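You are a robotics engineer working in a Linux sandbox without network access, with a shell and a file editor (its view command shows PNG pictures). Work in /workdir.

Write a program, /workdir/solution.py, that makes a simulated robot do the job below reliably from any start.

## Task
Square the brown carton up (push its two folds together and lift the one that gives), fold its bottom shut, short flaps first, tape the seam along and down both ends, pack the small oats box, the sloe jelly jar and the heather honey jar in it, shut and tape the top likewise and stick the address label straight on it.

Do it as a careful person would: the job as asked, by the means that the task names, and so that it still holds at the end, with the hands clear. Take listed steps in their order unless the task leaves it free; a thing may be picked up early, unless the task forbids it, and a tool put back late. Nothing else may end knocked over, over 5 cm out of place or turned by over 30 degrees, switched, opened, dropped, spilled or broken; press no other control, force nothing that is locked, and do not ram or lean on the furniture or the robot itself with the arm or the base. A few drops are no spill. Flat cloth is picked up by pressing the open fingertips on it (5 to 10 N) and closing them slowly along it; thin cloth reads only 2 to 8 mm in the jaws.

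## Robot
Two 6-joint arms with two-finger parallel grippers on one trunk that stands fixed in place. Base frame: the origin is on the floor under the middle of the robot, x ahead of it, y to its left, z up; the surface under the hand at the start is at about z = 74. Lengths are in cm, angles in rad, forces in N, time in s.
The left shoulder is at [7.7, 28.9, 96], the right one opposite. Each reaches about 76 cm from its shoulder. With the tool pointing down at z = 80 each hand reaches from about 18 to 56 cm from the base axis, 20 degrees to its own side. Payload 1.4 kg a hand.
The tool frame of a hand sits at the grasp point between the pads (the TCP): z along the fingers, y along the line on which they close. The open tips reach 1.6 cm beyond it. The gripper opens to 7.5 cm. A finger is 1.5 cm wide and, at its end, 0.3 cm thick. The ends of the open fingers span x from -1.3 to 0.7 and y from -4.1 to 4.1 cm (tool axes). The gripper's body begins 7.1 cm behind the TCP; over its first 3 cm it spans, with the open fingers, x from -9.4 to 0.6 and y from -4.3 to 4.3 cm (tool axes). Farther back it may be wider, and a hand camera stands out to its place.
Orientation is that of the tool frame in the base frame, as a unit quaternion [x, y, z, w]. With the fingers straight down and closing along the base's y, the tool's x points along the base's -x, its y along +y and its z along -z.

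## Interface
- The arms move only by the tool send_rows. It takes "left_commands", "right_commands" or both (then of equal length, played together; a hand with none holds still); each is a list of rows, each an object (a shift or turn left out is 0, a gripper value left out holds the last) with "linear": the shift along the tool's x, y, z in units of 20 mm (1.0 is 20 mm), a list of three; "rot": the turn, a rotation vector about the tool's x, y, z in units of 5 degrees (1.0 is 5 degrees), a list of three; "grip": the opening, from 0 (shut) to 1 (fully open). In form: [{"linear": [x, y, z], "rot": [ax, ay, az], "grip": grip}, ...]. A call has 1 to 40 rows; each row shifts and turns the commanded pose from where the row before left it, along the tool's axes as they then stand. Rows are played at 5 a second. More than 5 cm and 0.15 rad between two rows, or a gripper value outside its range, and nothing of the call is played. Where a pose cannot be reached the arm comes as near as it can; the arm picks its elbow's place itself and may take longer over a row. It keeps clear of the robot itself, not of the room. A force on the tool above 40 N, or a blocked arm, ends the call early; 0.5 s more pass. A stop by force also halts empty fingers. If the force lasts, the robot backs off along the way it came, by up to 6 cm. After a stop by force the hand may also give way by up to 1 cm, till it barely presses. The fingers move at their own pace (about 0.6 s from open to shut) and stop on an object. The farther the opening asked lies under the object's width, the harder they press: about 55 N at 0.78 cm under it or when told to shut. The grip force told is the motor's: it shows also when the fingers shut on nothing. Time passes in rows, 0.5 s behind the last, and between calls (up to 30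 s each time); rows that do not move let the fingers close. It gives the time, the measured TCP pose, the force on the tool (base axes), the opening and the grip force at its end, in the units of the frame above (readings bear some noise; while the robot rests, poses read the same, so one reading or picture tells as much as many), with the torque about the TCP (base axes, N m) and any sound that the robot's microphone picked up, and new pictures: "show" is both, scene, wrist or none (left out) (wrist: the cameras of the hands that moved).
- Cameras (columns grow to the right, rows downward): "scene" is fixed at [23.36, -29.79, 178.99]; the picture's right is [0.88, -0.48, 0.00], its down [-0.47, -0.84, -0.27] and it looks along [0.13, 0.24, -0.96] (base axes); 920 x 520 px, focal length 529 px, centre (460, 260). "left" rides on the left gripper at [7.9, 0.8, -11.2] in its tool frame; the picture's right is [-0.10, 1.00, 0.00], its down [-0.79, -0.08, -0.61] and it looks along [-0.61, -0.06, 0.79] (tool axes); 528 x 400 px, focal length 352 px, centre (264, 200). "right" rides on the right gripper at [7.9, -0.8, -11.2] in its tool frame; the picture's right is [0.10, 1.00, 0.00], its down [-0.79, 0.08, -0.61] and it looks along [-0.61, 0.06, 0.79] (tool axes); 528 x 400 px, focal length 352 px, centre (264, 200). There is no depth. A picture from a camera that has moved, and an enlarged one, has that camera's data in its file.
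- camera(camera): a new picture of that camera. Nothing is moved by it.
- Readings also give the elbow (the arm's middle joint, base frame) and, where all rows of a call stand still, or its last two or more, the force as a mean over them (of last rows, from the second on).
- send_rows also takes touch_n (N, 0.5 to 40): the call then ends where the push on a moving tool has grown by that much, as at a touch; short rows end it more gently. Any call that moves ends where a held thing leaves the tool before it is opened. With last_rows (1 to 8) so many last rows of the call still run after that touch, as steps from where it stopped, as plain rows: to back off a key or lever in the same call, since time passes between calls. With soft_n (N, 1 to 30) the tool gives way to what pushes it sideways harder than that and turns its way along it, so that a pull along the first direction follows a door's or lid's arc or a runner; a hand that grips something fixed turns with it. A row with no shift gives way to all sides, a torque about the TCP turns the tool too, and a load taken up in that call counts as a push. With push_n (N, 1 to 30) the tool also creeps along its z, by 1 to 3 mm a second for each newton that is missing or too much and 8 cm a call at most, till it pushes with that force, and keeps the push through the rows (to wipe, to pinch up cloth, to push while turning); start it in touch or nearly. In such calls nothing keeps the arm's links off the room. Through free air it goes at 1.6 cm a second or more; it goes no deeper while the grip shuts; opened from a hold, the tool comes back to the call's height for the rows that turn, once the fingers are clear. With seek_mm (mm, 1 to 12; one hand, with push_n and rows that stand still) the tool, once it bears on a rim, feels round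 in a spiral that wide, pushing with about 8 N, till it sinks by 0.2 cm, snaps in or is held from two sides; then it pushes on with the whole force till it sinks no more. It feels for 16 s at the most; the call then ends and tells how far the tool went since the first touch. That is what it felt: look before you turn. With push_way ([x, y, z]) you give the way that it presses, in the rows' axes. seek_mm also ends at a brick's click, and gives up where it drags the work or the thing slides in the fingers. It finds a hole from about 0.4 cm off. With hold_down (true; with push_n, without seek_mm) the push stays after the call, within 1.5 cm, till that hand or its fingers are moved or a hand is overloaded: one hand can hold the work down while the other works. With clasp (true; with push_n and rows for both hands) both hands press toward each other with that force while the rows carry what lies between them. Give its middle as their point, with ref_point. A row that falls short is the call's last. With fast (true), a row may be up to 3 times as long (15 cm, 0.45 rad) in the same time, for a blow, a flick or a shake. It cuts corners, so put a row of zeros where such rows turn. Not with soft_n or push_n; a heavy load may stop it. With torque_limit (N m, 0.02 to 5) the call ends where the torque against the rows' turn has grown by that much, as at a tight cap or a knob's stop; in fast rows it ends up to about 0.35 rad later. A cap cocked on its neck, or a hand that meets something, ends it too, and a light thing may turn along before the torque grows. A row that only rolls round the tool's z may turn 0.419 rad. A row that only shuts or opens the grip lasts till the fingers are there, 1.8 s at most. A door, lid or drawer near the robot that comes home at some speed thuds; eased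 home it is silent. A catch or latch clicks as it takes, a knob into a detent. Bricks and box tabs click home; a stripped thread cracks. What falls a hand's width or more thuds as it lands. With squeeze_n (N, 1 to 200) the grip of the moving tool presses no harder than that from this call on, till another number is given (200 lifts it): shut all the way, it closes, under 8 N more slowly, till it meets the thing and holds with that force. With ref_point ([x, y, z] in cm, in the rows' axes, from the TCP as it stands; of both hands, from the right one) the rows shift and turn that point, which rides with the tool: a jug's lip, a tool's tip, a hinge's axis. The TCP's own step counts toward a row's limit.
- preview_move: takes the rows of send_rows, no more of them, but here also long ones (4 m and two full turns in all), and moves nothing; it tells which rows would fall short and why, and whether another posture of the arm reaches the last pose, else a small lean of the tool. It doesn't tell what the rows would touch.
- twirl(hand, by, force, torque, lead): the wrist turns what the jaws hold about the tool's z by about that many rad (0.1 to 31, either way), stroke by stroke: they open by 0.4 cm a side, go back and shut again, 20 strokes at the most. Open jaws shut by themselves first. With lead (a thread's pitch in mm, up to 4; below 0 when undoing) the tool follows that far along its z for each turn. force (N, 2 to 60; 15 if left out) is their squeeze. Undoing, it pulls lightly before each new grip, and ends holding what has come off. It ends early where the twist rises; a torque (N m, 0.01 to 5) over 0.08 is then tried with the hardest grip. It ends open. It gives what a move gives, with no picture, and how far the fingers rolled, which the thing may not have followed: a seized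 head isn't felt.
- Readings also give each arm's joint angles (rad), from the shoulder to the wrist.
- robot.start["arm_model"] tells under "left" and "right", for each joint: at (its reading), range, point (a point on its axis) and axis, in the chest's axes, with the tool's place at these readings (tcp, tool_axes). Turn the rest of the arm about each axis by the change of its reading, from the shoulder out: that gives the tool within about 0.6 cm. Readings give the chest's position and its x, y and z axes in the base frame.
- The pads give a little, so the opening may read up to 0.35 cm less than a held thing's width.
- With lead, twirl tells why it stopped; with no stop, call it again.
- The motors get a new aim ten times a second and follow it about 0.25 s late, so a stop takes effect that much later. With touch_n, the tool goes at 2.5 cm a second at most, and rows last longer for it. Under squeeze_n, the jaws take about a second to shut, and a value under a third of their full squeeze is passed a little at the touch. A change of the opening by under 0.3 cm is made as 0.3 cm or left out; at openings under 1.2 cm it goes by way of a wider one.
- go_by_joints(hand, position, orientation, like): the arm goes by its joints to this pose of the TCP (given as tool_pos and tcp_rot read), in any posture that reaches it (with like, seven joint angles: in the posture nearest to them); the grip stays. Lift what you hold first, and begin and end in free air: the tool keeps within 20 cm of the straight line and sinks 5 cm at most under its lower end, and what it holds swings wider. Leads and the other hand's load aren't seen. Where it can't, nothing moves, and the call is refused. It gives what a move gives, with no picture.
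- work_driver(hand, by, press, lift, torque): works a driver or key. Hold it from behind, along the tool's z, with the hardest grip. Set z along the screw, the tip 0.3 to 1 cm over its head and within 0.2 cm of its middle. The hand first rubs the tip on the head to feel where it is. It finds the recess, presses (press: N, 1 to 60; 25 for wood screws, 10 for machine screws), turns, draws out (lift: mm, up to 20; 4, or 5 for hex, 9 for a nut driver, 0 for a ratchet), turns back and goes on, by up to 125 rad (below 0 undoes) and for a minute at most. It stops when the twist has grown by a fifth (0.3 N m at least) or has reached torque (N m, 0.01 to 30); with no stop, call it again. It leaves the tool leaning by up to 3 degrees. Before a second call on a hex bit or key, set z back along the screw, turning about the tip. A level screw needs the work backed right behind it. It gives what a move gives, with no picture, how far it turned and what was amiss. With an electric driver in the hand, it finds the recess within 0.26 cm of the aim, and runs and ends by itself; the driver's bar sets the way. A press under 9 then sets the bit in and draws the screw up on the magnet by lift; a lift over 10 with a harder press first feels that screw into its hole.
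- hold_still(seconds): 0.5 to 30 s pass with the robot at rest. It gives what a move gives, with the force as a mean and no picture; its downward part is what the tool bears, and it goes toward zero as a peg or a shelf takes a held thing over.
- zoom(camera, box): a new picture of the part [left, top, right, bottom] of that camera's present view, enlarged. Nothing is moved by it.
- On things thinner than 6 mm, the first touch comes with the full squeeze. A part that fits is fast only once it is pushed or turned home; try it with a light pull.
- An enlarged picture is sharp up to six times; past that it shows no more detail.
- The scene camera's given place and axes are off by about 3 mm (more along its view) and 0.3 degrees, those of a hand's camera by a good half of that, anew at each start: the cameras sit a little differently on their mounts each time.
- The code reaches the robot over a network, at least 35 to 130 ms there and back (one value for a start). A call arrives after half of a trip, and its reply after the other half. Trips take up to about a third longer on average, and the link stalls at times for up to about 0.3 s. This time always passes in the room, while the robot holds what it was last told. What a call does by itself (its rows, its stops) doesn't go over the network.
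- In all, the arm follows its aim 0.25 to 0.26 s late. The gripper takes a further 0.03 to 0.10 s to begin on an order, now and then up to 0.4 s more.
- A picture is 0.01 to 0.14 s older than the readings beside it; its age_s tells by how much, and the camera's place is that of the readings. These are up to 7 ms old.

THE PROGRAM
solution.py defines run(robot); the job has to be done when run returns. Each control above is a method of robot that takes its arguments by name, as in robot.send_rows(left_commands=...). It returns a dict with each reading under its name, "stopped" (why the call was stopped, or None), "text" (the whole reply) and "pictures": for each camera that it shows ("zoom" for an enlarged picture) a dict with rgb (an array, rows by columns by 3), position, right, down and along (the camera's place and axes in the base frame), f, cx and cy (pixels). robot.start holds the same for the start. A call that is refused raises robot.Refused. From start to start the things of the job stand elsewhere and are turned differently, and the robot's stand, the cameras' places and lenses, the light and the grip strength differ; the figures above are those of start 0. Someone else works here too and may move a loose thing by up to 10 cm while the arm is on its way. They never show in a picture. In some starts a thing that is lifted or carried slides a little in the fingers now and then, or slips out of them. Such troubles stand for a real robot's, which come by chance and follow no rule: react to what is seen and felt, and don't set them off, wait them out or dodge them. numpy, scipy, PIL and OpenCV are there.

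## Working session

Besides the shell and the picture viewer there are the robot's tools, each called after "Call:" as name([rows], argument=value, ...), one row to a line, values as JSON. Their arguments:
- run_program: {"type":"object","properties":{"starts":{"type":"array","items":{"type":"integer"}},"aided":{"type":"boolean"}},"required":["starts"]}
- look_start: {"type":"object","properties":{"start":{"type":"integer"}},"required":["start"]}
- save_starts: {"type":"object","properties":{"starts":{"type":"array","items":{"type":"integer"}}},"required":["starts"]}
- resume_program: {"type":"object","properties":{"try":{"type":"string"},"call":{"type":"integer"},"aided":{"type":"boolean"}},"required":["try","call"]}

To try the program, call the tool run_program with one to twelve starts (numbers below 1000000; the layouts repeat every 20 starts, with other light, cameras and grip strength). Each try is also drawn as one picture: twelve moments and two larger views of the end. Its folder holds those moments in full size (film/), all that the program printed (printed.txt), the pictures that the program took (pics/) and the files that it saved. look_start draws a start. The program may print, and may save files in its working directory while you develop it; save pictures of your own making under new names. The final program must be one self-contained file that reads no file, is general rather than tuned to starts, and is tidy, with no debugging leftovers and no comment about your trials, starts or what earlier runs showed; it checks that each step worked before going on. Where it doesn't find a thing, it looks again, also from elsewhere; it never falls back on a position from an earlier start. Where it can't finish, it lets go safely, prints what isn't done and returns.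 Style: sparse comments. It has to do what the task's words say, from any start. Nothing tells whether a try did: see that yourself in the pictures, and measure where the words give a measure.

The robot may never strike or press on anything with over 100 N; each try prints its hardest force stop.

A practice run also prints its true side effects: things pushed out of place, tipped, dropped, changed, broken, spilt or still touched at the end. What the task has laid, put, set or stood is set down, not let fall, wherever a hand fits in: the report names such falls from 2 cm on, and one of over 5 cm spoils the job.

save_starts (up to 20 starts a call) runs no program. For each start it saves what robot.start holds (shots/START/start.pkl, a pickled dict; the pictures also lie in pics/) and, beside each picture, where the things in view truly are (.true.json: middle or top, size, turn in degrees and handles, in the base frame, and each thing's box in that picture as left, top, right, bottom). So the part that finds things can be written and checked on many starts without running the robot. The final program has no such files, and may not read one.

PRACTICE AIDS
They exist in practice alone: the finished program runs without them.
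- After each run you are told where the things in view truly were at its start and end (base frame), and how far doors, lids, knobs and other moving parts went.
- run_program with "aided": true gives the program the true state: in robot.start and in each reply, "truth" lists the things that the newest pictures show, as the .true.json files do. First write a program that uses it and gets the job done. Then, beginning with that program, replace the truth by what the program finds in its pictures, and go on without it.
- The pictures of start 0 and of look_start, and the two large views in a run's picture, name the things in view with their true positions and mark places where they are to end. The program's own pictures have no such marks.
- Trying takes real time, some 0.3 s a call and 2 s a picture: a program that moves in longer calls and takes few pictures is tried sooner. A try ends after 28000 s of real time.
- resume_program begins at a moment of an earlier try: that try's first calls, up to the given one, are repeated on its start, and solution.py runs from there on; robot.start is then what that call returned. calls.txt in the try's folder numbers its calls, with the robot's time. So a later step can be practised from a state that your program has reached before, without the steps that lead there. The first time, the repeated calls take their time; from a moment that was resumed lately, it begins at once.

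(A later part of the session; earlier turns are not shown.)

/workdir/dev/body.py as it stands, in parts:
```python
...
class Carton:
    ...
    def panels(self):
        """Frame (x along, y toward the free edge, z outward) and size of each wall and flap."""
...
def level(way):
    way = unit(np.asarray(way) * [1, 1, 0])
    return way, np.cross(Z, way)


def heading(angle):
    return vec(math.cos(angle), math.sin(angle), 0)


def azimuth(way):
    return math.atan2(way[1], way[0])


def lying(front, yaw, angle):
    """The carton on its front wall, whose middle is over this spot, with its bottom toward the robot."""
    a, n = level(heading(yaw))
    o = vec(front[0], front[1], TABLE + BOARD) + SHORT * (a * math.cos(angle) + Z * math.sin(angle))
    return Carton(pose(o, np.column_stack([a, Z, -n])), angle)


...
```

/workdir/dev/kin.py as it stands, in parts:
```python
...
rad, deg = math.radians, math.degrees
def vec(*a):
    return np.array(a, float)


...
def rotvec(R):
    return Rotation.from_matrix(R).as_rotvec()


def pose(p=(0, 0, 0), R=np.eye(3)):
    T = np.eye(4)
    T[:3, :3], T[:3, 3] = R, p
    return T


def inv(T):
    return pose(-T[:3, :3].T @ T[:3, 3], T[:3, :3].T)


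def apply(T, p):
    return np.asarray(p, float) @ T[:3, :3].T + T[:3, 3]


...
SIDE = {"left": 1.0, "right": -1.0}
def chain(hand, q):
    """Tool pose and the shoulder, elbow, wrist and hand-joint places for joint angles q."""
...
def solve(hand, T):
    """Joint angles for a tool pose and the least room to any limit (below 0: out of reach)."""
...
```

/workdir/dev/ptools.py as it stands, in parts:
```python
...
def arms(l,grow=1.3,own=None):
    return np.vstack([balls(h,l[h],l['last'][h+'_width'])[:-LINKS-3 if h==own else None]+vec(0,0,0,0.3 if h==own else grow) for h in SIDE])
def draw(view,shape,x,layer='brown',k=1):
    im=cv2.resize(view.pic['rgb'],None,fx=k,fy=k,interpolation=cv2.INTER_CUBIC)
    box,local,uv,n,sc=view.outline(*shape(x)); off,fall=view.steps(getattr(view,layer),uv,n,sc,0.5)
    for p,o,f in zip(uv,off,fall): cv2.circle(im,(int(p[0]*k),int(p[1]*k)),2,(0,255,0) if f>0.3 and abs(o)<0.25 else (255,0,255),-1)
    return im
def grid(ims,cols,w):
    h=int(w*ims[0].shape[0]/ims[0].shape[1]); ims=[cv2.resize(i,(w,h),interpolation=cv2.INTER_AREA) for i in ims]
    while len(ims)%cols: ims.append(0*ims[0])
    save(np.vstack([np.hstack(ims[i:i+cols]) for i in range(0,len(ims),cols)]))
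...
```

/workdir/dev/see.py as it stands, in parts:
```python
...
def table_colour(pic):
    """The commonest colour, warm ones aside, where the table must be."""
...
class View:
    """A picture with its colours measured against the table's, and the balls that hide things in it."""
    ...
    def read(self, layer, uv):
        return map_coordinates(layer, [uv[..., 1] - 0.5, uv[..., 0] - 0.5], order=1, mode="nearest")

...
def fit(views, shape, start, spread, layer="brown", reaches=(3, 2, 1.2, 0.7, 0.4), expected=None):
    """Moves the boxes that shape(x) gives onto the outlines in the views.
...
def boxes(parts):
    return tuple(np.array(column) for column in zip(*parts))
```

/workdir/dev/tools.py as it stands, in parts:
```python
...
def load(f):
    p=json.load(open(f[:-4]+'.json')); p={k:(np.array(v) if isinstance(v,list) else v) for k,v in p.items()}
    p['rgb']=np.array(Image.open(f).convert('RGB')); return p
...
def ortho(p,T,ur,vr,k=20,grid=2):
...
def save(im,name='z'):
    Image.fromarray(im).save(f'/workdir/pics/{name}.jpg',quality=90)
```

Call:
run_program(starts=[27,20,23,33,38], aided=true)

```text
start 27: the program ran to its end; ended at 101 s after 78 calls; force stops 0; side effects: none; picture: runs/088_start27/film.png
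truly, at the start (base frame, cm): brown carton middle [38.3, -16.7, 74.2], turned -110.0 degrees; small oats box middle [46.3, 27.3, 75.8], turned 80.0 degrees; brown carton inside top [34.1, -15.2, 81.8], turned -110.0 degrees; sloe jelly jar middle [28.2, 15.1, 77.1], turned -118.0 degrees; heather honey jar middle [23.0, 27.1, 77.1], turned 69.0 degrees; address label middle [45.1, 9.6, 81.5], turned -124.0 degrees; brown carton left bottom flap middle [31.5, -10.5, 74.8], turned to 0.0 degrees (shut 90.0, open 0.0); brown carton front bottom flap middle [29.9, -13.7, 74.2], turned to 0.0 degrees (shut 90.0, open 0.0); brown carton left wall middle [39.5, -13.4, 74.8], turned to 2.0 degrees (shut 90.0, open 0.0); brown carton back bottom flap middle [24.8, -27.8, 75.1], turned to 0.0 degrees (shut 90.0, open 0.0); brown carton left top flap middle [47.5, -16.3, 74.8], turned to 0.0 degrees (shut 90.0, open 0.0); brown carton back wall middle [33.2, -30.8, 75.1], turned to 178.0 degrees (shut 90.0, open 0.0); brown carton front top flap middle [46.6, -19.7, 74.2], turned to 0.0 degrees (shut 90.0, open 0.0); label feeder middle [47.3, 8.1, 77.7], turned -124.0 degrees; brown carton back top flap middle [41.6, -33.8, 75.1], turned to 0.0 degrees (shut 90.0, open 0.0)
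truly, at the end (base frame, cm): brown carton middle [38.3, -16.7, 74.2], turned -110.0 degrees; small oats box middle [46.3, 27.3, 75.8], turned 80.0 degrees; brown carton inside top [34.1, -15.2, 81.8], turned -110.0 degrees; sloe jelly jar middle [28.2, 15.1, 77.1], turned -118.0 degrees; heather honey jar middle [23.0, 27.1, 77.1], turned 69.0 degrees; address label middle [45.1, 9.6, 81.5], turned -124.0 degrees; red tape gun middle [43.5, -52.5, 76.9], turned 24.0 degrees; brown carton right wall middle [32.0, -34.1, 74.4], turned to 2.0 degrees (shut 90.0, open 0.0); brown carton right top flap middle [40.0, -37.0, 74.4], turned to -0.0 degrees (shut 90.0, open 0.0); brown carton right bottom flap middle [24.0, -31.2, 74.4], turned to -0.0 degrees (shut 90.0, open 0.0); brown carton back wall middle [33.2, -30.8, 75.1], turned to 178.0 degrees (shut 90.0, open 0.0); brown carton back top flap middle [41.6, -33.8, 75.1], turned to 0.0 degrees (shut 90.0, open 0.0); brown carton back bottom flap middle [24.8, -27.8, 75.1], turned to 0.0 degrees (shut 90.0, open 0.0); label feeder middle [47.3, 8.1, 77.7], turned -124.0 degrees
truly, parts that move: brown carton left bottom flap turns from 90 (shut) to 0 (open) degrees: 0 at the start, 0 to 0 on the way, 0 at the end; brown carton front bottom flap turns from 90 (shut) to 0 (open) degrees: 0 at the start, 0 to 0 on the way, 0 at the end; brown carton left wall turns from 90 (shut) to 0 (open) degrees: 2 at the start, 2 to 2 on the way, 2 at the end; brown carton back bottom flap turns from 90 (shut) to 0 (open) degrees: 0 at the start, 0 to 0 on the way, 0 at the end; brown carton left top flap turns from 90 (shut) to 0 (open) degrees: 0 at the start, 0 to 0 on the way, 0 at the end; brown carton back wall turns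 from 90 (shut) to 0 (open) degrees: 178 at the start, 178 to 178 on the way, 178 at the end; brown carton front top flap turns from 90 (shut) to 0 (open) degrees: 0 at the start, 0 to 0 on the way, 0 at the end; brown carton back top flap turns from 90 (shut) to 0 (open) degrees: 0 at the start, 0 to 0 on the way, 0 at the end
   o[ 35.7 -23.7  74.7] yaw-110 [ 0.94 -0.34  0.  ] th2.0 
left 120
right 56

start 20: the program ran to its end; ended at 108 s after 78 calls; force stops 0; side effects: none; picture: runs/088_start20/film.png
truly, at the start (base frame, cm): small oats box middle [27.4, 16.5, 75.8], turned 49.0 degrees; brown carton inside top [35.2, -15.6, 81.8], turned -102.0 degrees; sloe jelly jar middle [29.7, 4.3, 77.1], turned 36.0 degrees; heather honey jar middle [37.1, 23.5, 77.1], turned -93.0 degrees; address label middle [51.0, 15.4, 81.5], turned -59.0 degrees; brown carton left bottom flap middle [32.0, -11.3, 74.8], turned to 0.0 degrees (shut 90.0, open 0.0); brown carton front bottom flap middle [30.9, -14.6, 74.2], turned to 0.0 degrees (shut 90.0, open 0.0); brown carton left wall middle [40.3, -13.1, 74.8], turned to 2.0 degrees (shut 90.0, open 0.0); brown carton back bottom flap middle [27.7, -29.3, 75.1], turned to 0.0 degrees (shut 90.0, open 0.0); brown carton back wall middle [36.3, -31.2, 75.1], turned to 178.0 degrees (shut 90.0, open 0.0); brown carton left top flap middle [48.6, -15.0, 74.8], turned to 0.0 degrees (shut 90.0, open 0.0); brown carton front top flap middle [48.2, -18.5, 74.2], turned to 0.0 degrees (shut 90.0, open 0.0); brown carton back top flap middle [45.0, -33.1, 75.1], turned to 0.0 degrees (shut 90.0, open 0.0); label feeder middle [53.2, 16.7, 77.7], turned -59.0 degrees
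truly, at the end (base frame, cm): small oats box middle [27.4, 16.5, 75.8], turned 49.0 degrees; brown carton inside top [35.2, -15.6, 81.8], turned -102.0 degrees; sloe jelly jar middle [29.7, 4.3, 77.1], turned 36.0 degrees; heather honey jar middle [37.1, 23.5, 77.1], turned -93.0 degrees; address label middle [51.0, 15.4, 81.5], turned -59.0 degrees; brown carton right bottom flap middle [27.3, -32.8, 74.4], turned to -0.0 degrees (shut 90.0, open 0.0); brown carton right wall middle [35.6, -34.7, 74.4], turned to 2.0 degrees (shut 90.0, open 0.0); brown carton back bottom flap middle [27.7, -29.3, 75.1], turned to 0.0 degrees (shut 90.0, open 0.0); brown carton back wall middle [36.3, -31.2, 75.1], turned to 178.0 degrees (shut 90.0, open 0.0); brown carton right top flap middle [43.9, -36.5, 74.4], turned to -0.0 degrees (shut 90.0, open 0.0); label feeder middle [53.2, 16.7, 77.7], turned -59.0 degrees; red tape gun middle [47.3, -58.9, 76.9], turned -5.0 degrees; brown carton back top flap middle [45.0, -33.1, 75.1], turned to 0.0 degrees (shut 90.0, open 0.0)
truly, parts that move: brown carton left bottom flap turns from 90 (shut) to 0 (open) degrees: 0 at the start, 0 to 0 on the way, 0 at the end; brown carton front bottom flap turns from 90 (shut) to 0 (open) degrees: 0 at the start, 0 to 0 on the way, 0 at the end; brown carton left wall turns from 90 (shut) to 0 (open) degrees: 2 at the start, 2 to 2 on the way, 2 at the end; brown carton back bottom flap turns from 90 (shut) to 0 (open) degrees: 0 at the start, 0 to 0 on the way, 0 at the end; brown carton back wall turns from 90 (shut) to 0 (open) degrees: 178 at the start, 178 to 178 on the way, 178 at the end; brown carton left top flap turns from 90 (shut) to 0 (open) degrees: 0 at the start, 0 to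 0 on the way, 0 at the end; brown carton front top flap turns from 90 (shut) to 0 (open) degrees: 0 at the start, 0 to 0 on the way, 0 at the end; brown carton back top flap turns from 90 (shut) to 0 (open) degrees: 0 at the start, 0 to 0 on the way, 0 at the end
   o[ 34.8 -38.1  72.4] yaw78 [ 0.98 -0.21 -0.  ] th2.0 
left 83
right 49

start 23: the program ran to its end; ended at 118 s after 78 calls; force stops 0; side effects: none; picture: runs/088_start23/film.png
truly, at the start (base frame, cm): brown carton middle [41.6, -11.0, 74.2], turned -82.0 degrees; small oats box middle [35.7, 31.1, 75.8], turned 81.0 degrees; brown carton inside top [37.2, -11.6, 81.8], turned -82.0 degrees; sloe jelly jar middle [40.1, 8.2, 77.1], turned -162.0 degrees; heather honey jar middle [53.6, 11.2, 77.1], turned -24.0 degrees; address label middle [46.5, 25.1, 81.5], turned -107.0 degrees; brown carton left bottom flap middle [32.7, -8.7, 74.8], turned to 0.0 degrees (shut 90.0, open 0.0); brown carton front bottom flap middle [32.8, -12.2, 74.2], turned to 0.0 degrees (shut 90.0, open 0.0); label feeder middle [49.0, 24.4, 77.7], turned -107.0 degrees; brown carton left wall middle [41.1, -7.5, 74.8], turned to 2.0 degrees (shut 90.0, open 0.0); brown carton back bottom flap middle [34.9, -27.1, 75.1], turned to 0.0 degrees (shut 90.0, open 0.0); brown carton left top flap middle [49.5, -6.3, 74.8], turned to 0.0 degrees (shut 90.0, open 0.0); brown carton front top flap middle [50.4, -9.7, 74.2], turned to 0.0 degrees (shut 90.0, open 0.0); brown carton back wall middle [43.7, -25.8, 75.1], turned to 178.0 degrees (shut 90.0, open 0.0); brown carton back top flap middle [52.5, -24.5, 75.1], turned to 0.0 degrees (shut 90.0, open 0.0)
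truly, at the end (base frame, cm): brown carton middle [41.6, -11.0, 74.2], turned -82.0 degrees; small oats box middle [35.7, 31.1, 75.8], turned 81.0 degrees; brown carton inside top [37.2, -11.6, 81.8], turned -82.0 degrees; sloe jelly jar middle [40.1, 8.2, 77.1], turned -162.0 degrees; heather honey jar middle [53.6, 11.2, 77.1], turned -24.0 degrees; address label middle [46.5, 25.1, 81.5], turned -107.0 degrees; label feeder middle [49.0, 24.4, 77.7], turned -107.0 degrees; brown carton right bottom flap middle [35.8, -30.5, 74.4], turned to -0.0 degrees (shut 90.0, open 0.0); brown carton back bottom flap middle [34.9, -27.1, 75.1], turned to 0.0 degrees (shut 90.0, open 0.0); red tape gun middle [50.8, -52.9, 76.9], turned 23.0 degrees; brown carton back wall middle [43.7, -25.8, 75.1], turned to 178.0 degrees (shut 90.0, open 0.0)
truly, parts that move: brown carton left bottom flap turns from 90 (shut) to 0 (open) degrees: 0 at the start, 0 to 0 on the way, 0 at the end; brown carton front bottom flap turns from 90 (shut) to 0 (open) degrees: 0 at the start, 0 to 0 on the way, 0 at the end; brown carton left wall turns from 90 (shut) to 0 (open) degrees: 2 at the start, 2 to 2 on the way, 2 at the end; brown carton back bottom flap turns from 90 (shut) to 0 (open) degrees: 0 at the start, 0 to 0 on the way, 0 at the end; brown carton left top flap turns from 90 (shut) to 0 (open) degrees: 0 at the start, 0 to 0 on the way, 0 at the end; brown carton front top flap turns from 90 (shut) to 0 (open) degrees: 0 at the start, 0 to 0 on the way, 0 at the end; brown carton back wall turns from 90 (shut) to 0 (open) degrees: 178 at the start, 178 to 178 on the way, 178 at the end; brown carton back top flap turns from 90 (shut) to 0 (open) degrees: 0 at the start, 0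 to 0 on the way, 0 at the end
   o[ 42.6 -18.4  74.7] yaw-82 [0.99 0.14 0.  ] th2.0 
left 120
right 100

start 33: the program ran to its end; ended at 106 s after 78 calls; force stops 0; side effects: none; picture: runs/088_start33/film.png
truly, at the start (base frame, cm): brown carton middle [39.5, -19.7, 74.2], turned -86.0 degrees; small oats box middle [33.7, 13.1, 75.8], turned -134.0 degrees; brown carton inside top [35.1, -20.0, 81.8], turned -86.0 degrees; sloe jelly jar middle [42.3, 0.0, 77.1], turned -162.0 degrees; heather honey jar middle [56.8, 4.0, 77.1], turned 83.0 degrees; address label middle [50.6, 17.5, 81.5], turned -91.0 degrees; brown carton left bottom flap middle [30.8, -16.8, 74.8], turned to 0.0 degrees (shut 90.0, open 0.0); brown carton front bottom flap middle [30.7, -20.3, 74.2], turned to 0.0 degrees (shut 90.0, open 0.0); brown carton left wall middle [39.3, -16.2, 74.8], turned to 2.0 degrees (shut 90.0, open 0.0); brown carton back bottom flap middle [31.6, -35.3, 75.1], turned to 0.0 degrees (shut 90.0, open 0.0); brown carton back wall middle [40.5, -34.7, 75.1], turned to 178.0 degrees (shut 90.0, open 0.0); brown carton left top flap middle [47.8, -15.7, 74.8], turned to 0.0 degrees (shut 90.0, open 0.0); brown carton front top flap middle [48.4, -19.2, 74.2], turned to 0.0 degrees (shut 90.0, open 0.0); brown carton back top flap middle [49.3, -34.1, 75.1], turned to 0.0 degrees (shut 90.0, open 0.0); label feeder middle [53.2, 17.4, 77.7], turned -91.0 degrees; carton leaflet middle [74.1, -27.2, 87.3], turned -85.0 degrees
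truly, at the end (base frame, cm): brown carton middle [39.5, -19.7, 74.2], turned -86.0 degrees; small oats box middle [33.7, 13.1, 75.8], turned -134.0 degrees; brown carton inside top [35.1, -20.0, 81.8], turned -86.0 degrees; sloe jelly jar middle [42.3, 0.0, 77.1], turned -162.0 degrees; heather honey jar middle [56.8, 4.0, 77.1], turned 83.0 degrees; address label middle [50.6, 17.5, 81.5], turned -91.0 degrees; brown carton right bottom flap middle [32.2, -38.7, 74.4], turned to -0.0 degrees (shut 90.0, open 0.0); brown carton back bottom flap middle [31.6, -35.3, 75.1], turned to 0.0 degrees (shut 90.0, open 0.0); brown carton back wall middle [40.5, -34.7, 75.1], turned to 178.0 degrees (shut 90.0, open 0.0); red tape gun middle [44.7, -60.5, 76.9], turned 11.0 degrees; label feeder middle [53.2, 17.4, 77.7], turned -91.0 degrees; brown carton back top flap middle [49.3, -34.1, 75.1], turned to 0.0 degrees (shut 90.0, open 0.0)
truly, parts that move: brown carton left bottom flap turns from 90 (shut) to 0 (open) degrees: 0 at the start, 0 to 0 on the way, 0 at the end; brown carton front bottom flap turns from 90 (shut) to 0 (open) degrees: 0 at the start, 0 to 0 on the way, 0 at the end; brown carton left wall turns from 90 (shut) to 0 (open) degrees: 2 at the start, 2 to 2 on the way, 2 at the end; brown carton back bottom flap turns from 90 (shut) to 0 (open) degrees: 0 at the start, 0 to 0 on the way, 0 at the end; brown carton back wall turns from 90 (shut) to 0 (open) degrees: 178 at the start, 178 to 178 on the way, 178 at the end; brown carton left top flap turns from 90 (shut) to 0 (open) degrees: 0 at the start, 0 to 0 on the way, 0 at the end; brown carton front top flap turns from 90 (shut) to 0 (open) degrees: 0 at the start, 0 to 0 on the way, 0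 at the end; brown carton back top flap turns from 90 (shut) to 0 (open) degrees: 0 at the start, 0 to 0 on the way, 0 at the end
   o[ 40.  -27.2  74.7] yaw-86 [1.   0.06 0.  ] th2.0 
left 120
right 73

start 38: the program ran to its end; ended at 107 s after 78 calls; force stops 0; side effects: none; picture: runs/088_start38/film.png
truly, at the start (base frame, cm): brown carton middle [35.8, -14.1, 74.2], turned -90.0 degrees; small oats box middle [36.4, 14.4, 75.8], turned -87.0 degrees; brown carton inside top [31.3, -14.1, 81.8], turned -90.0 degrees; sloe jelly jar middle [28.1, 10.5, 77.1], turned -88.0 degrees; address label middle [51.6, 17.3, 81.5], turned -62.0 degrees; brown carton left bottom flap middle [27.3, -10.6, 74.8], turned to 0.0 degrees (shut 90.0, open 0.0); brown carton front bottom flap middle [26.9, -14.1, 74.2], turned to 0.0 degrees (shut 90.0, open 0.0); brown carton left wall middle [35.8, -10.6, 74.8], turned to 2.0 degrees (shut 90.0, open 0.0); brown carton back bottom flap middle [27.0, -29.1, 75.1], turned to 0.0 degrees (shut 90.0, open 0.0); brown carton back wall middle [35.9, -29.1, 75.1], turned to 178.0 degrees (shut 90.0, open 0.0); brown carton left top flap middle [44.3, -10.6, 74.8], turned to 0.0 degrees (shut 90.0, open 0.0); brown carton front top flap middle [44.7, -14.1, 74.2], turned to 0.0 degrees (shut 90.0, open 0.0); brown carton right bottom flap middle [27.4, -32.6, 74.4], turned to -0.0 degrees (shut 90.0, open 0.0); label feeder middle [53.9, 18.5, 77.7], turned -62.0 degrees; brown carton right wall middle [35.9, -32.6, 74.4], turned to 2.0 degrees (shut 90.0, open 0.0); brown carton back top flap middle [44.7, -29.1, 75.1], turned to 0.0 degrees (shut 90.0, open 0.0)
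truly, at the end (base frame, cm): brown carton middle [35.8, -14.1, 74.2], turned -90.0 degrees; brown carton inside top [31.3, -14.1, 81.8], turned -90.0 degrees; sloe jelly jar middle [28.1, 10.5, 77.1], turned -88.0 degrees; address label middle [51.6, 17.3, 81.5], turned -62.0 degrees; red tape gun middle [40.3, -56.8, 76.9], turned 19.0 degrees; brown carton right bottom flap middle [27.4, -32.6, 74.4], turned to -0.0 degrees (shut 90.0, open 0.0); brown carton right wall middle [35.9, -32.6, 74.4], turned to 2.0 degrees (shut 90.0, open 0.0); brown carton back bottom flap middle [27.0, -29.1, 75.1], turned to 0.0 degrees (shut 90.0, open 0.0); brown carton back wall middle [35.9, -29.1, 75.1], turned to 178.0 degrees (shut 90.0, open 0.0); label feeder middle [53.9, 18.5, 77.7], turned -62.0 degrees; brown carton right top flap middle [44.4, -32.6, 74.4], turned to -0.0 degrees (shut 90.0, open 0.0); brown carton back top flap middle [44.7, -29.1, 75.1], turned to 0.0 degrees (shut 90.0, open 0.0)
truly, parts that move: brown carton left bottom flap turns from 90 (shut) to 0 (open) degrees: 0 at the start, 0 to 0 on the way, 0 at the end; brown carton front bottom flap turns from 90 (shut) to 0 (open) degrees: 0 at the start, 0 to 0 on the way, 0 at the end; brown carton left wall turns from 90 (shut) to 0 (open) degrees: 2 at the start, 2 to 2 on the way, 2 at the end; brown carton back bottom flap turns from 90 (shut) to 0 (open) degrees: 0 at the start, 0 to 0 on the way, 0 at the end; brown carton back wall turns from 90 (shut) to 0 (open) degrees: 178 at the start, 178 to 178 on the way, 178 at the end; brown carton left top flap turns from 90 (shut) to 0 (open) degrees: 0 at the start, 0 to 0 on the way, 0 at the end; brown carton front top flap turns from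 90 (shut) to 0 (open) degrees: 0 at the start, 0 to 0 on the way, 0 at the end; brown carton right bottom flap turns from 90 (shut) to 0 (open) degrees: -0 at the start, -0 to -0 on the way, -0 at the end
   o[ 35.9 -21.6  74.6] yaw-90 [1. 0. 0.] th2.2 
left 120
right 60
```

```bash
cd /workdir/dev; cat > cal1.py <<'E'
exec(open('/workdir/dev/ptools.py').read())
def logged2(d):
    L=pickle.load(open(d+'/log.pkl','rb')); fs=sorted(glob.glob(d+'/pics/*.png'),key=lambda f:int(os.path.basename(f).split('_')[0]))[-len(L):]
    return list(zip(fs,L))
data={}; ims=[]
for s in (27,20,23,33,38):
    LL=logged2(f'/workdir/runs/088_start{s}'); T={}
    for f,l in LL:
        for t in l['truth']: T[t['name'][13:]]=t
    g=lambda n:vec(*T[n]['centre'])
    n_=sum(g(w+' top flap')-g(w+' bottom flap') for w in ('left','back','front','right')); e_=g('back wall')-g('left wall')
    yaw=(azimuth(n_)-math.pi/2+azimuth(e_))/2; e,n=level(heading(yaw))
    c=lying((g('back wall')+g('left wall'))/2-5.77*e,yaw,rad(2)); F,S=boxes(c.panels().values())
    for h in SIDE:
        PP=[(f,l) for f,l in LL if l['cam']==h][1:]; grey=np.median([table_colour(load(f)) for f,l in PP[:5]],0); rows=[]
        for f,l in PP:
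            v=View(load(f),grey,arms(l,own=h)); R=l[h]
            err=lambda x:pose(x[:3],Rotation.from_rotvec(x[3:]).as_matrix())
            shape=lambda x:(R@inv(err(x))@inv(R)@F,S)
            sp=vec(1.5,1.5,1.5,.08,.08,.08)
            x,H,share=fit([v],shape,np.zeros(6),sp,reaches=(6,4,3,2,1.2,0.7,0.4,0.4))
            rows.append(dict(q=np.delete(l['last'][h+'_joint angles'],2),qs=solve(h,R)[0],R=R,x=x,H=H,share=share,aim=solve(h,l['aim'][h])[0]))
            if s==20 and len(rows)%3==0: ims.append(draw(v,shape,x))
        data[s,h]=rows; X_=np.array([r['x'] for r in rows])
        print(s,h,'share',np.array([r['share'] for r in rows]).round(1),'\n   mean',X_[:,:3].mean(0),np.degrees(X_[:,3:].mean(0)).round(1),'sd',X_[:,:3].std(0),np.degrees(X_[:,3:].std(0)).round(1))
pickle.dump(data,open('cal.pkl','wb')); grid(ims,4,330)
print(data[27,'left'][0]['q'],data[27,'left'][0]['qs'])
E
python3 cal1.py
```

```text
27 left share [0.9 0.8 0.7 0.9 0.8 0.8 0.8 0.8 0.8 0.7 0.8 0.8 0.6 0.8 0.9 0.8 0.8 0.8] 
   mean [-0.01 -0.3  -0.24] [ 0.  -0.6  0. ] sd [0.24 0.28 0.25] [0.8 0.7 0.7]
27 right share [0.8 0.7 0.7 0.9 0.7 0.9 0.9 0.8 0.8 0.9 0.9 0.9 0.6 0.5 0.8 0.9 0.8 0.7] 
   mean [-0.08 -0.05 -0.06] [ 0.6 -1.4  1.4] sd [0.5  0.66 0.43] [2.5 1.4 1.2]
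20 left share [0.3 0.2 0.4 0.2 0.4 0.2 0.3 0.4 0.2 0.4 0.2 0.3 0.1 0.2 0.2 0.2 0.4 0.4] 
   mean [ 0.05  0.27 -0.18] [-1.1  0.2  1.7] sd [0.38 0.44 0.37] [1.6 1.9 1.9]
20 right share [0.9 0.9 0.8 0.9 0.9 0.9 0.9 0.9 0.9 0.8 1.  0.9 0.7 0.8 0.8 0.9 0.8 0.9] 
   mean [-0.18  0.11  0.15] [ 0.  -0.2 -2.1] sd [0.2  0.38 0.32] [0.6 0.8 0.5]
23 left share [0.9 0.9 0.9 0.9 0.8 0.9 0.9 0.8 0.9 0.9 1.  0.9 0.9 0.8 0.9 0.8 0.9 1. ] 
   mean [-0.15 -0.03  0.04] [ 0.4 -0.5 -4.4] sd [0.28 0.28 0.26] [0.9 0.6 0.8]
23 right share [0.8 0.9 0.9 0.9 0.9 0.8 0.9 0.8 0.9 0.8 0.8 0.9 1.  0.9 0.9 0.9 0.9 0.9] 
   mean [ 0.03 -0.18  0.38] [ 0.6  0.5 -5.3] sd [0.33 0.34 0.43] [1.5 1.2 1. ]
33 left share [0.9 0.9 0.9 0.9 0.9 0.8 0.9 0.9 0.9 0.9 0.8 0.7 0.8 0.9 0.8 0.9 0.9 0.8] 
   mean [-0.22  0.18  0.71] [-1.   0.3  3. ] sd [0.64 0.64 0.42] [1.5 1.4 1. ]
33 right share [0.9 0.9 0.8 0.8 0.8 0.9 0.9 0.9 0.9 0.9 0.9 0.9 0.9 0.9 0.8 0.9 0.9 0.9] 
   mean [-0.06 -0.09  0.09] [-0.1 -0.5 -0.7] sd [0.4  0.43 0.3 ] [0.6 0.6 0.5]
38 left share [0.9 0.9 0.8 1.  0.9 0.8 0.9 0.8 0.8 0.8 0.9 0.8 0.9 0.9 0.8 0.9 0.8 0.8] 
   mean [0.3  0.02 0.14] [ 0.1 -0.   1.4] sd [0.44 0.6  0.39] [0.6 0.8 0.4]
38 right share [0.9 0.8 0.9 0.9 0.9 0.8 0.9 0.7 0.8 0.8 0.8 0.9 0.7 0.8 0.9 0.8 0.9 0.6] 
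   mean [ 0.27 -0.05 -0.07] [ 0.6 -0.4 -5.7] sd [0.96 0.67 0.36] [1.1 1.1 0.6]
[ 0.74  0.52  1.68  0.49  1.32 -1.35] [ 0.74  0.52  1.68  0.49  1.32 -1.34]
```

View /workdir/pics/z.jpg

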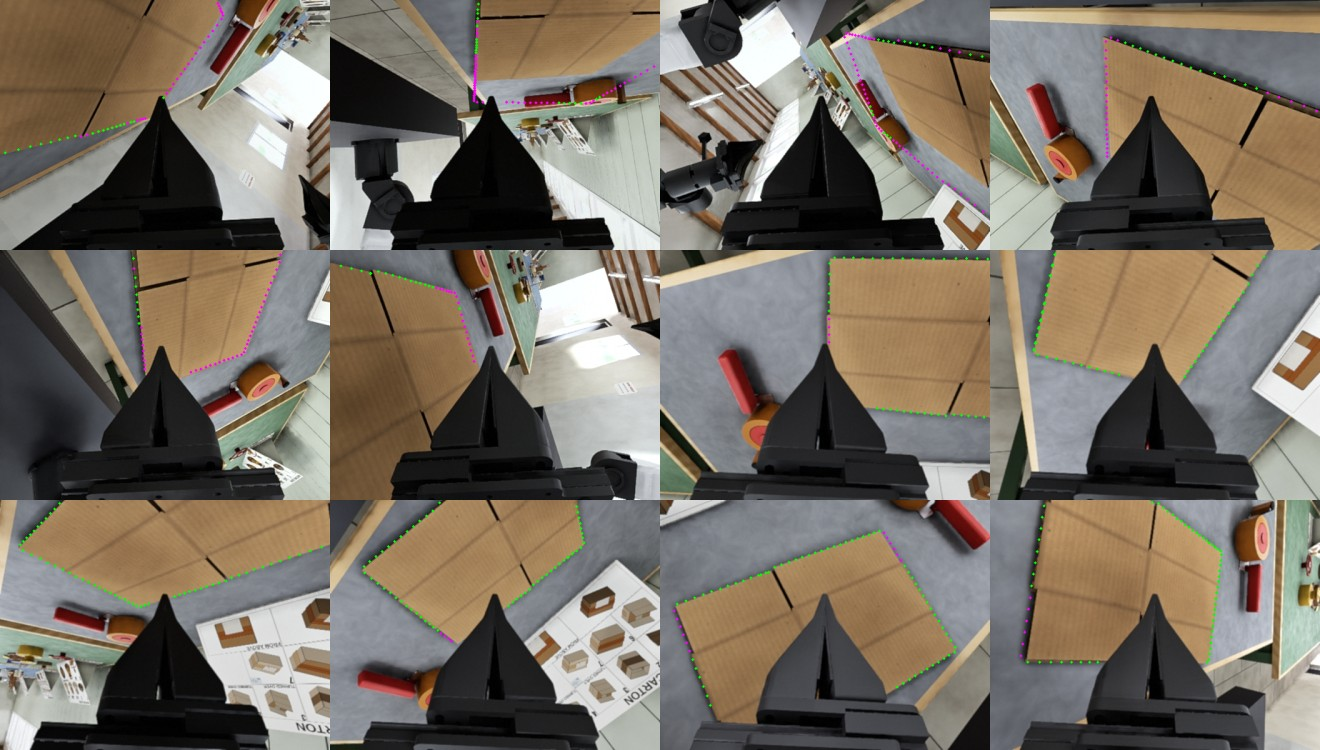

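```bash
cd /workdir/dev; sed -i 's/grey=np.median(\[table_colour(load(f)) for f,l in PP\[:5\]\],0)/grey=sorted([table_colour(load(f)) for f,l in PP],key=lambda g:g[0]\/g[2])[4]/' cal1.py; python3 cal1.py | grep -A1 '^20 left'
cat > cal2.py <<'E'
exec(open('/workdir/dev/ptools.py').read())
data=pickle.load(open('cal.pkl','rb'))
def jac(h,q):
    T=chain(h,q)[0]; D=[inv(T)@chain(h,q+1e-4*d)[0] for d in np.eye(6)]
    return np.column_stack([np.r_[d[:3,3],rotvec(d[:3,:3])]/1e-4 for d in D])
def grav(h,q):
    def U(q):
        T,(s,e,w,j)=chain(h,q); return 9.81/100*(1.0*(s[2]+e[2])/2+0.5*e[2]+0.8*(e[2]+w[2])/2+0.4*w[2]+0.4*j[2]+0.7*apply(T,vec(-4,0,-9))[2])
    return np.array([(U(q+1e-4*d)-U(q))/1e-4 for d in np.eye(6)])
def run(feat,prior,label,show=False):
    tot=[]
    for (s,h),rows in data.items():
        A=[feat(h,r,rows[max(i-1,0)]) for i,r in enumerate(rows)]
        W=[np.linalg.inv(np.linalg.inv(r['H']+1e-3*np.eye(6))+np.diag(vec(.08,.08,.08,.003,.003,.003)**2)) for r in rows]
        sol=lambda idx:np.linalg.solve(sum(A[i].T@W[i]@A[i] for i in idx)+np.diag(1/prior**2),sum(A[i].T@W[i]@rows[i]['x'] for i in idx))
        n=len(rows); res=[]
        for i in range(n):
            e=rows[i]['x']-A[i]@sol([k for k in range(n) if k!=i]); P=np.diag(1/vec(1,1,1,.03,.03,.03)**2)
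            res.append(np.linalg.solve(rows[i]['H']+P,rows[i]['H']@e))
        res=np.array(res); tot.append(res); p=sol(range(n))
        if show: print(s,h[0],np.degrees(p[:6]).round(1),p[6:9],np.degrees(p[9:]).round(2),'| rms',np.sqrt((res[:,:3]**2).mean(0)),np.degrees(np.sqrt((res[:,3:]**2).mean(0))))
    res=np.vstack(tot); print(label,np.sqrt((res[:,:3]**2).mean(0)),np.degrees(np.sqrt((res[:,3:]**2).mean(0))),'med',np.median(np.linalg.norm(res[:,:3],axis=1)))
for (s,h),rows in data.items():
    for r in rows: r['J']=jac(h,r['qs']); r['g']=grav(h,r['qs'])
base=np.r_[[0.05]*6,[0.2]*3,[0.003]*3]
run(lambda h,r,p:np.hstack([r['J'],np.eye(6)]),base*1e-4,'none')
run(lambda h,r,p:np.hstack([r['J'],np.eye(6)]),base,'offsets',True)
run(lambda h,r,p:np.hstack([r['J'],np.eye(6),(r['J']*r['g'])[:,1:]]),np.r_[base,0.003,0.003,0.01,0.02,0.03],'flex',True)
run(lambda h,r,p:np.hstack([r['J'],np.eye(6),(r['J']*np.sign(r['g']))[:,1:]]),np.r_[base,[0.01]*5],'gravity lash')
run(lambda h,r,p:np.hstack([r['J'],np.eye(6),(r['J']*np.sign(r['qs']-p['qs']))]),np.r_[base,[0.01]*6],'motion lash')
run(lambda h,r,p:np.hstack([r['J'],np.eye(6),(r['J']*(r['qs']-vec(.4,.2,1.5,.5,1.5,0)))]),np.r_[base,[0.02]*6],'scale')
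E
python3 cal2.py
```

```text
20 left share [0.9 0.9 0.9 0.9 0.9 0.9 1.  0.8 1.  0.9 1.  0.8 0.5 0.9 0.9 0.9 0.9 0.9] 
   mean [ 0.14  0.08 -0.03] [-0.8 -0.2  4.1] sd [0.77 0.55 0.31] [1.  0.7 1.7]
none [0.54 0.55 0.42] [1.17 0.95 3.18] med 0.6247484373581889
27 l [ 0.2 -0.1  1.1 -2.  -0.2  0.3] [ 0.13 -0.27 -0.51] [ 0.05 -0.24  0.01] | rms [0.19 0.17 0.18] [0.3  0.28 0.24]
27 r [ 0.9  0.   2.5 -5.1  0.6  1.5] [ 0.14 -0.17 -0.92] [ 0.17 -0.43  0.01] | rms [0.22 0.31 0.25] [0.3  0.37 0.29]
20 l [ 0.5  0.6  1.1 -3.2 -0.2 -3.8] [ 0.4   0.14 -0.64] [-0.42  0.02  0.01] | rms [0.59 0.45 0.18] [0.46 0.6  1.68]
20 r [-0.2  0.9 -0.6 -0.2 -0.7 -2.4] [-0.06  0.1  -0.03] [-0.01 -0.15 -0.01] | rms [0.17 0.19 0.22] [0.23 0.28 0.32]
23 l [-0.2 -0.2  0.9 -1.4 -0.6  4.5] [-0.12  0.21 -0.27] [ 0.03 -0.23 -0.03] | rms [0.2  0.21 0.27] [0.33 0.3  0.43]
23 r [ 0.7  1.3 -1.9  2.3  1.2 -4.7] [-0.05  0.14  0.5 ] [ 0.07  0.11 -0.02] | rms [0.18 0.22 0.33] [0.35 0.31 0.36]
33 l [ 0.2  0.7 -0.1  0.8  2.1 -3.4] [-0.4   0.    0.45] [-0.2  -0.13  0.01] | rms [0.22 0.26 0.36] [0.34 0.39 0.33]
33 r [-0.3  0.4  0.1 -1.2 -0.7 -1.1] [ 0.13  0.   -0.15] [ 0.3 -0.3 -0. ] | rms [0.28 0.19 0.25] [0.22 0.46 0.39]
38 l [-0.6  0.8  0.4 -0.3 -0.7 -2. ] [ 0.13 -0.01 -0.23] [-0.02 -0.07  0.01] | rms [0.45 0.42 0.26] [0.46 0.35 0.27]
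38 r [ 0.6  0.6  0.3 -1.5 -0.1 -5.4] [ 0.62  0.11 -0.27] [ 0.12 -0.56 -0.03] | rms [0.88 0.42 0.37] [0.75 0.89 0.33]
offsets [0.41 0.3  0.27] [0.4  0.46 0.62] med 0.3476823286286036
27 l [ 0.2 -1.4  1.3 -2.1 -0.3  0.3] [ 0.07 -0.23 -0.28] [ 0.06 -0.17  0.01 -0.06 -0.08 -0.12 -0.93 -0.27] | rms [0.16 0.15 0.2 ] [0.28 0.25 0.22]
27 r [ 0.9 -1.3  1.3 -4.   0.7  1.4] [ 0.12 -0.18 -0.51] [ 0.16 -0.25  0.02 -0.2  -0.1  -0.65 -1.61  0.08] | rms [0.22 0.27 0.22] [0.39 0.38 0.33]
20 l [ 0.3 -0.9  1.8 -3.  -0.5 -3.9] [ 0.39  0.17 -0.42] [-0.43  0.11  0.   -0.09  0.03 -0.05 -1.65 -1.25] | rms [0.61 0.45 0.19] [0.47 0.57 1.67]
20 r [-0.3  0.4 -0.6 -0.4 -0.7 -2.6] [-0.06  0.11 -0.04] [ 0.04 -0.13 -0.02 -0.05 -0.07 -0.64  0.01 -0.13] | rms [0.16 0.17 0.22] [0.24 0.28 0.31]
23 l [-0.3 -1.6  0.9 -1.6 -0.6  4.5] [-0.15  0.23 -0.03] [ 0.14 -0.16 -0.03 -0.09 -0.14 -0.24 -0.92 -0.  ] | rms [0.19 0.17 0.27] [0.24 0.31 0.34]
23 r [ 0.7  2.1 -1.2  1.8  1.2 -4.7] [-0.03  0.14  0.35] [ 0.05  0.01 -0.02  0.09  0.11 -0.16  0.72 -0.77] | rms [0.16 0.22 0.36] [0.4  0.33 0.38]
33 l [ 0.2  0.9 -0.2  0.6  2.2 -3.4] [-0.39 -0.01  0.43] [-0.2  -0.14  0.01  0.02 -0.01 -0.25  0.24 -0.39] | rms [0.23 0.26 0.36] [0.35 0.4  0.31]
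33 r [-0.3  0.3  0.9 -1.5 -0.7 -1.1] [ 0.12 -0.01 -0.22] [ 0.31 -0.29 -0.   -0.02  0.11 -0.21  0.45 -0.57] | rms [0.27 0.19 0.26] [0.24 0.45 0.4 ]
38 l [-0.5  0.1 -0.1 -0.5 -0.6 -1.9] [ 0.19  0.   -0.08] [ 0.02 -0.11  0.01 -0.05 -0.14 -0.6  -0.32  0.08] | rms [0.44 0.4  0.26] [0.46 0.36 0.25]
38 r [ 0.5  0.6  2.  -2.3 -0.3 -5.6] [ 0.6   0.1  -0.57] [ 0.16 -0.58 -0.03 -0.    0.2  -0.65  1.62 -0.15] | rms [0.88 0.42 0.38] [0.78 0.89 0.33]
flex [0.4  0.29 0.28] [0.42 0.46 0.61] med 0.3492990870142473
gravity lash [0.41 0.3  0.28] [0.41 0.47 0.63] med 0.36313861727252417
motion lash [0.4  0.31 0.27] [0.4  0.48 0.62] med 0.3592921597362764
scale [0.41 0.29 0.29] [0.4  0.48 0.65] med 0.3414437071269888
```

```bash
cd /workdir/dev; cat > cal3.py <<'E'
exec(open('/workdir/dev/cal2.py').read().split('def run')[0])
for key in ((20,'left'),(38,'right'),(38,'left'),(23,'right')):
    h=key[1]; print(key)
    for r in data[key]:
        J=jac(h,r['qs']); d=np.linalg.solve(J.T@r['H']@J+np.eye(6)/0.06**2,J.T@r['H']@r['x'])
        print('  ',r['qs'].round(1),'x',r['x'][:3].round(1),np.degrees(r['x'][3:]).round(1),'sd',np.sqrt(np.diag(np.linalg.inv(r['H']+np.diag(1/vec(1.5,1.5,1.5,.08,.08,.08)**2))))[:3].round(1),'%.1f'%r['share'],grav(h,r['qs'])[3:].round(1))
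E
python3 cal3.py | head -39
```

```text
(20, 'left')
   [ 0.9  0.5  1.5  0.9  1.1 -0.9] x [-0.3  0.5  0.5] [-1.8 -0.4  4.1] sd [1.1 0.4 0.8] 0.9 [-0.4 -0.2  0. ]
   [ 1.   0.8  1.3  0.4  1.4 -1.6] x [-0.3  0.2 -0.2] [-2.1  1.   4.1] sd [1.1 1.2 1.2] 0.9 [-0.8 -0.1 -0. ]
   [ 0.7  0.7  1.7  0.   0.9 -1.6] x [-0.5  0.   0.1] [-1.6  0.5  4.6] sd [0.6 1.2 0.8] 0.9 [-0.8 -0.2 -0. ]
   [ 1.1  0.3  2.1 -0.   1.8 -1.8] x [-0.3  0.6 -0.4] [-1.6  0.6  3.2] sd [0.3 0.4 0.3] 0.9 [-0.9  0.1 -0. ]
   [ 1.1  0.3  2.1 -0.1  1.9 -0.8] x [ 0.1  0.4 -0.6] [-1.4 -0.8  3. ] sd [0.4 1.1 0.4] 0.9 [-0.9  0.1 -0. ]
   [ 0.9  0.4  2.   0.1  1.1 -0.5] x [-0.2  0.   0.1] [-1.2 -0.8  4.7] sd [0.8 0.5 0.8] 0.9 [-0.8 -0.2  0. ]
   [1.2 0.2 2.1 0.1 1.4 0.3] x [ 0.3 -0.3  0. ] [-0.7 -1.6  4.1] sd [0.5 0.9 1.1] 1.0 [-0.8 -0.1  0. ]
   [ 1.1  0.3  2.2 -0.2  1.2  1.2] x [ 0.2 -0.1  0. ] [0.7 1.1 3.2] sd [1.1 1.  1.5] 0.8 [-1.  -0.1  0. ]
   [ 0.8  0.4  2.3 -0.5  0.6  0.7] x [0.8 0.  0.2] [-0.2 -0.6  5.2] sd [0.3 0.6 1.3] 1.0 [-0.9 -0.3  0. ]
   [0.6 0.9 1.7 0.3 0.3 0.7] x [ 0.4  0.5 -0.5] [-0.   0.3  3.1] sd [0.9 1.  0.7] 0.9 [-0.3 -0.5  0. ]
   [0.5 0.8 1.8 0.3 0.4 1.7] x [0.3 0.9 0.4] [ 0.4 -0.7  4.8] sd [0.3 0.2 0.7] 1.0 [-0.2 -0.5  0. ]
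   [1.1 0.8 1.2 0.7 1.3 1.2] x [0.3 0.1 0.1] [ 0.5 -0.1  3.2] sd [0.9 0.9 1.4] 0.8 [-0.6 -0.2  0. ]
   [1.4 0.5 1.5 0.7 1.9 0.8] x [ 3.  -1.9 -0.3] [ 0.1  0.  10.5] sd [0.6 1.3 1.4] 0.5 [-0.5  0.1  0. ]
   [1.2 0.8 0.8 1.1 1.8 0.3] x [-0.1 -0.2 -0.3] [ 0.2 -0.8  3.3] sd [0.4 1.2 0.7] 0.9 [-0.5  0.1 -0. ]
   [ 1.3  0.5  1.4  0.9  1.8 -0.4] x [-0.5 -0.  -0.1] [-0.9 -0.9  3. ] sd [1.1 0.8 1. ] 0.9 [-0.4  0.1 -0. ]
   [ 1.   0.8  0.8  1.1  1.5 -1.3] x [-0.5  0.1  0.5] [-2.2 -0.3  3.1] sd [1.  1.2 0.4] 0.9 [-0.6 -0.  -0. ]
   [ 0.8  0.9  1.   1.1  0.8 -0.1] x [-0.1  0.4  0. ] [-0.7 -0.3  3.8] sd [0.6 0.6 1.2] 0.9 [-0.2 -0.4  0. ]
   [ 0.8  0.8  2.2 -1.3  1.  -1.9] x [-0.2  0.  -0.1] [-2.6 -0.6  3.4] sd [0.9 1.2 1.4] 0.9 [-1.3 -0.  -0. ]
(38, 'right')
   [ 0.2 -0.1  1.9  1.2  1.7 -1.8] x [0.2 0.4 0.1] [ 2.6 -0.5 -5.4] sd [0.7 0.9 0.4] 0.9 [-0.3  0.1 -0. ]
   [ 0.8  0.2  1.6  1.2  2.3 -1.6] x [-0.5  0.1 -0.2] [ 1.   0.9 -4.6] sd [0.8 0.9 0.7] 0.8 [-0.1  0.4 -0. ]
   [ 1.3  0.9  1.2  1.3  2.4 -1.8] x [-0.3 -0.6  0.5] [ 0.1  0.3 -5.4] sd [0.4 0.8 0.4] 0.9 [0.3 0.4 0. ]
   [ 1.3  0.4  2.   1.2  2.6 -0.9] x [-0.2 -1.4  0.2] [-0.7 -0.7 -6. ] sd [0.5 0.4 0.2] 0.9 [ 0.5  0.4 -0. ]
   [ 1.2 -0.4  2.2  1.4  2.2 -1.1] x [ 0.4 -1.3  0.2] [ 0.4 -2.  -5.6] sd [0.8 0.9 0.4] 0.9 [ 0.1  0.3 -0. ]
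   [ 1.1 -0.3  2.2  1.4  2.4 -0.4] x [-0.1  0.1  0.2] [ 0.9 -0.9 -5. ] sd [0.8 1.1 0.4] 0.8 [ 0.1  0.4 -0. ]
   [ 0.5 -0.3  2.1  1.2  1.9 -0.3] x [-0.6 -0.3 -0.2] [-0.3 -0.6 -6.2] sd [0.7 0.5 0.6] 0.9 [-0.1  0.2 -0. ]
   [-0.2 -0.6  2.3  1.1  1.6 -0.5] x [-0.3 -0.4 -0.5] [ 0.   0.1 -6.3] sd [0.3 0.3 0.5] 0.7 [-0.3  0.  -0. ]
   [-0.3  0.2  2.   1.1  1.4 -0.9] x [-0.3 -0.9  0.1] [-0.1 -0.6 -6.5] sd [0.3 0.2 0.4] 0.8 [ 0.2 -0.1  0. ]
   [-0.5  0.5  1.7  1.   1.3 -1.6] x [ 0.2 -0.4  0.4] [ 0.6 -0.7 -6. ] sd [0.4 0.4 0.5] 0.8 [-0.  -0.1 -0. ]
   [ 0.9 -0.2  2.2  0.9  2.3 -1.9] x [ 0.5  0.4 -0.3] [ 2.4 -0.6 -4.8] sd [0.6 0.9 0.5] 0.8 [-0.2  0.4  0. ]
   [ 1.1 -0.1  2.1  1.3  2.   0.5] x [-0.9  0.2 -0.6] [-0.1  0.3 -5.4] sd [0.5 1.  0.5] 0.9 [ 0.2  0.2 -0. ]
   [1.  0.  2.3 1.  2.1 1.1] x [ 3.4  1.3 -0.3] [ 1.2 -4.  -5.2] sd [0.3 1.  0.4] 0.7 [ 0.2  0.2 -0. ]
   [ 0.6 -0.5  2.4  1.2  1.8  1.1] x [ 0.2  0.2 -0.6] [-0.6  0.1 -6.5] sd [0.5 0.6 0.3] 0.8 [-0.2  0.1  0. ]
   [ 0.3 -0.1  1.9  1.3  1.5  1.4] x [ 0.3  0.9 -0.4] [ 0.9  0.7 -6.2] sd [0.7 0.6 0.5] 0.9 [-0.  -0.1  0. ]
   [0.7 0.2 1.7 1.4 1.8 1. ] x [ 0.4  0.4 -0.5] [-0.4 -0.5 -5.3] sd [0.6 0.6 0.3] 0.8 [ 0.2  0.1 -0. ]
   [0.7 0.6 1.5 1.3 1.7 1.8] x [0.4 0.2 0.2] [-0.5 -0.  -6. ] sd [0.3 0.4 0.4] 0.9 [ 0.3  0.  -0. ]
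   [ 1.3 -0.2  2.2  1.   1.8  1.8] x [2.  0.2 0.4] [ 3.1  1.  -6. ] sd [0.6 0.9 1.1] 0.6 [-0.2  0.1  0. ]
(38, 'left')
```

```bash
cd /workdir/dev; cat > v1.py <<'E'
exec(open('/workdir/dev/ptools.py').read())
ims=[]
for s in (27,20,23,33,38):
    fs=sorted(glob.glob(f'/workdir/runs/088_start{s}/pics/*.png'))[3:6]
    P=[load(f) for f in fs]; F=pose((0,0,74),np.column_stack([-Y,X,Z]))
    ims.append(np.hstack([cv2.resize(P[0]['rgb'],(368,208),interpolation=cv2.INTER_AREA)]+[cv2.resize(p['rgb'],(275,208),interpolation=cv2.INTER_AREA) for p in P[1:]]+[cv2.resize(ortho(P[0],F,(-55,95),(5,95),k=3.4,grid=0),(347,208),interpolation=cv2.INTER_AREA)]))
save(np.vstack(ims))
E
python3 v1.py
```

```text
(no output)
```

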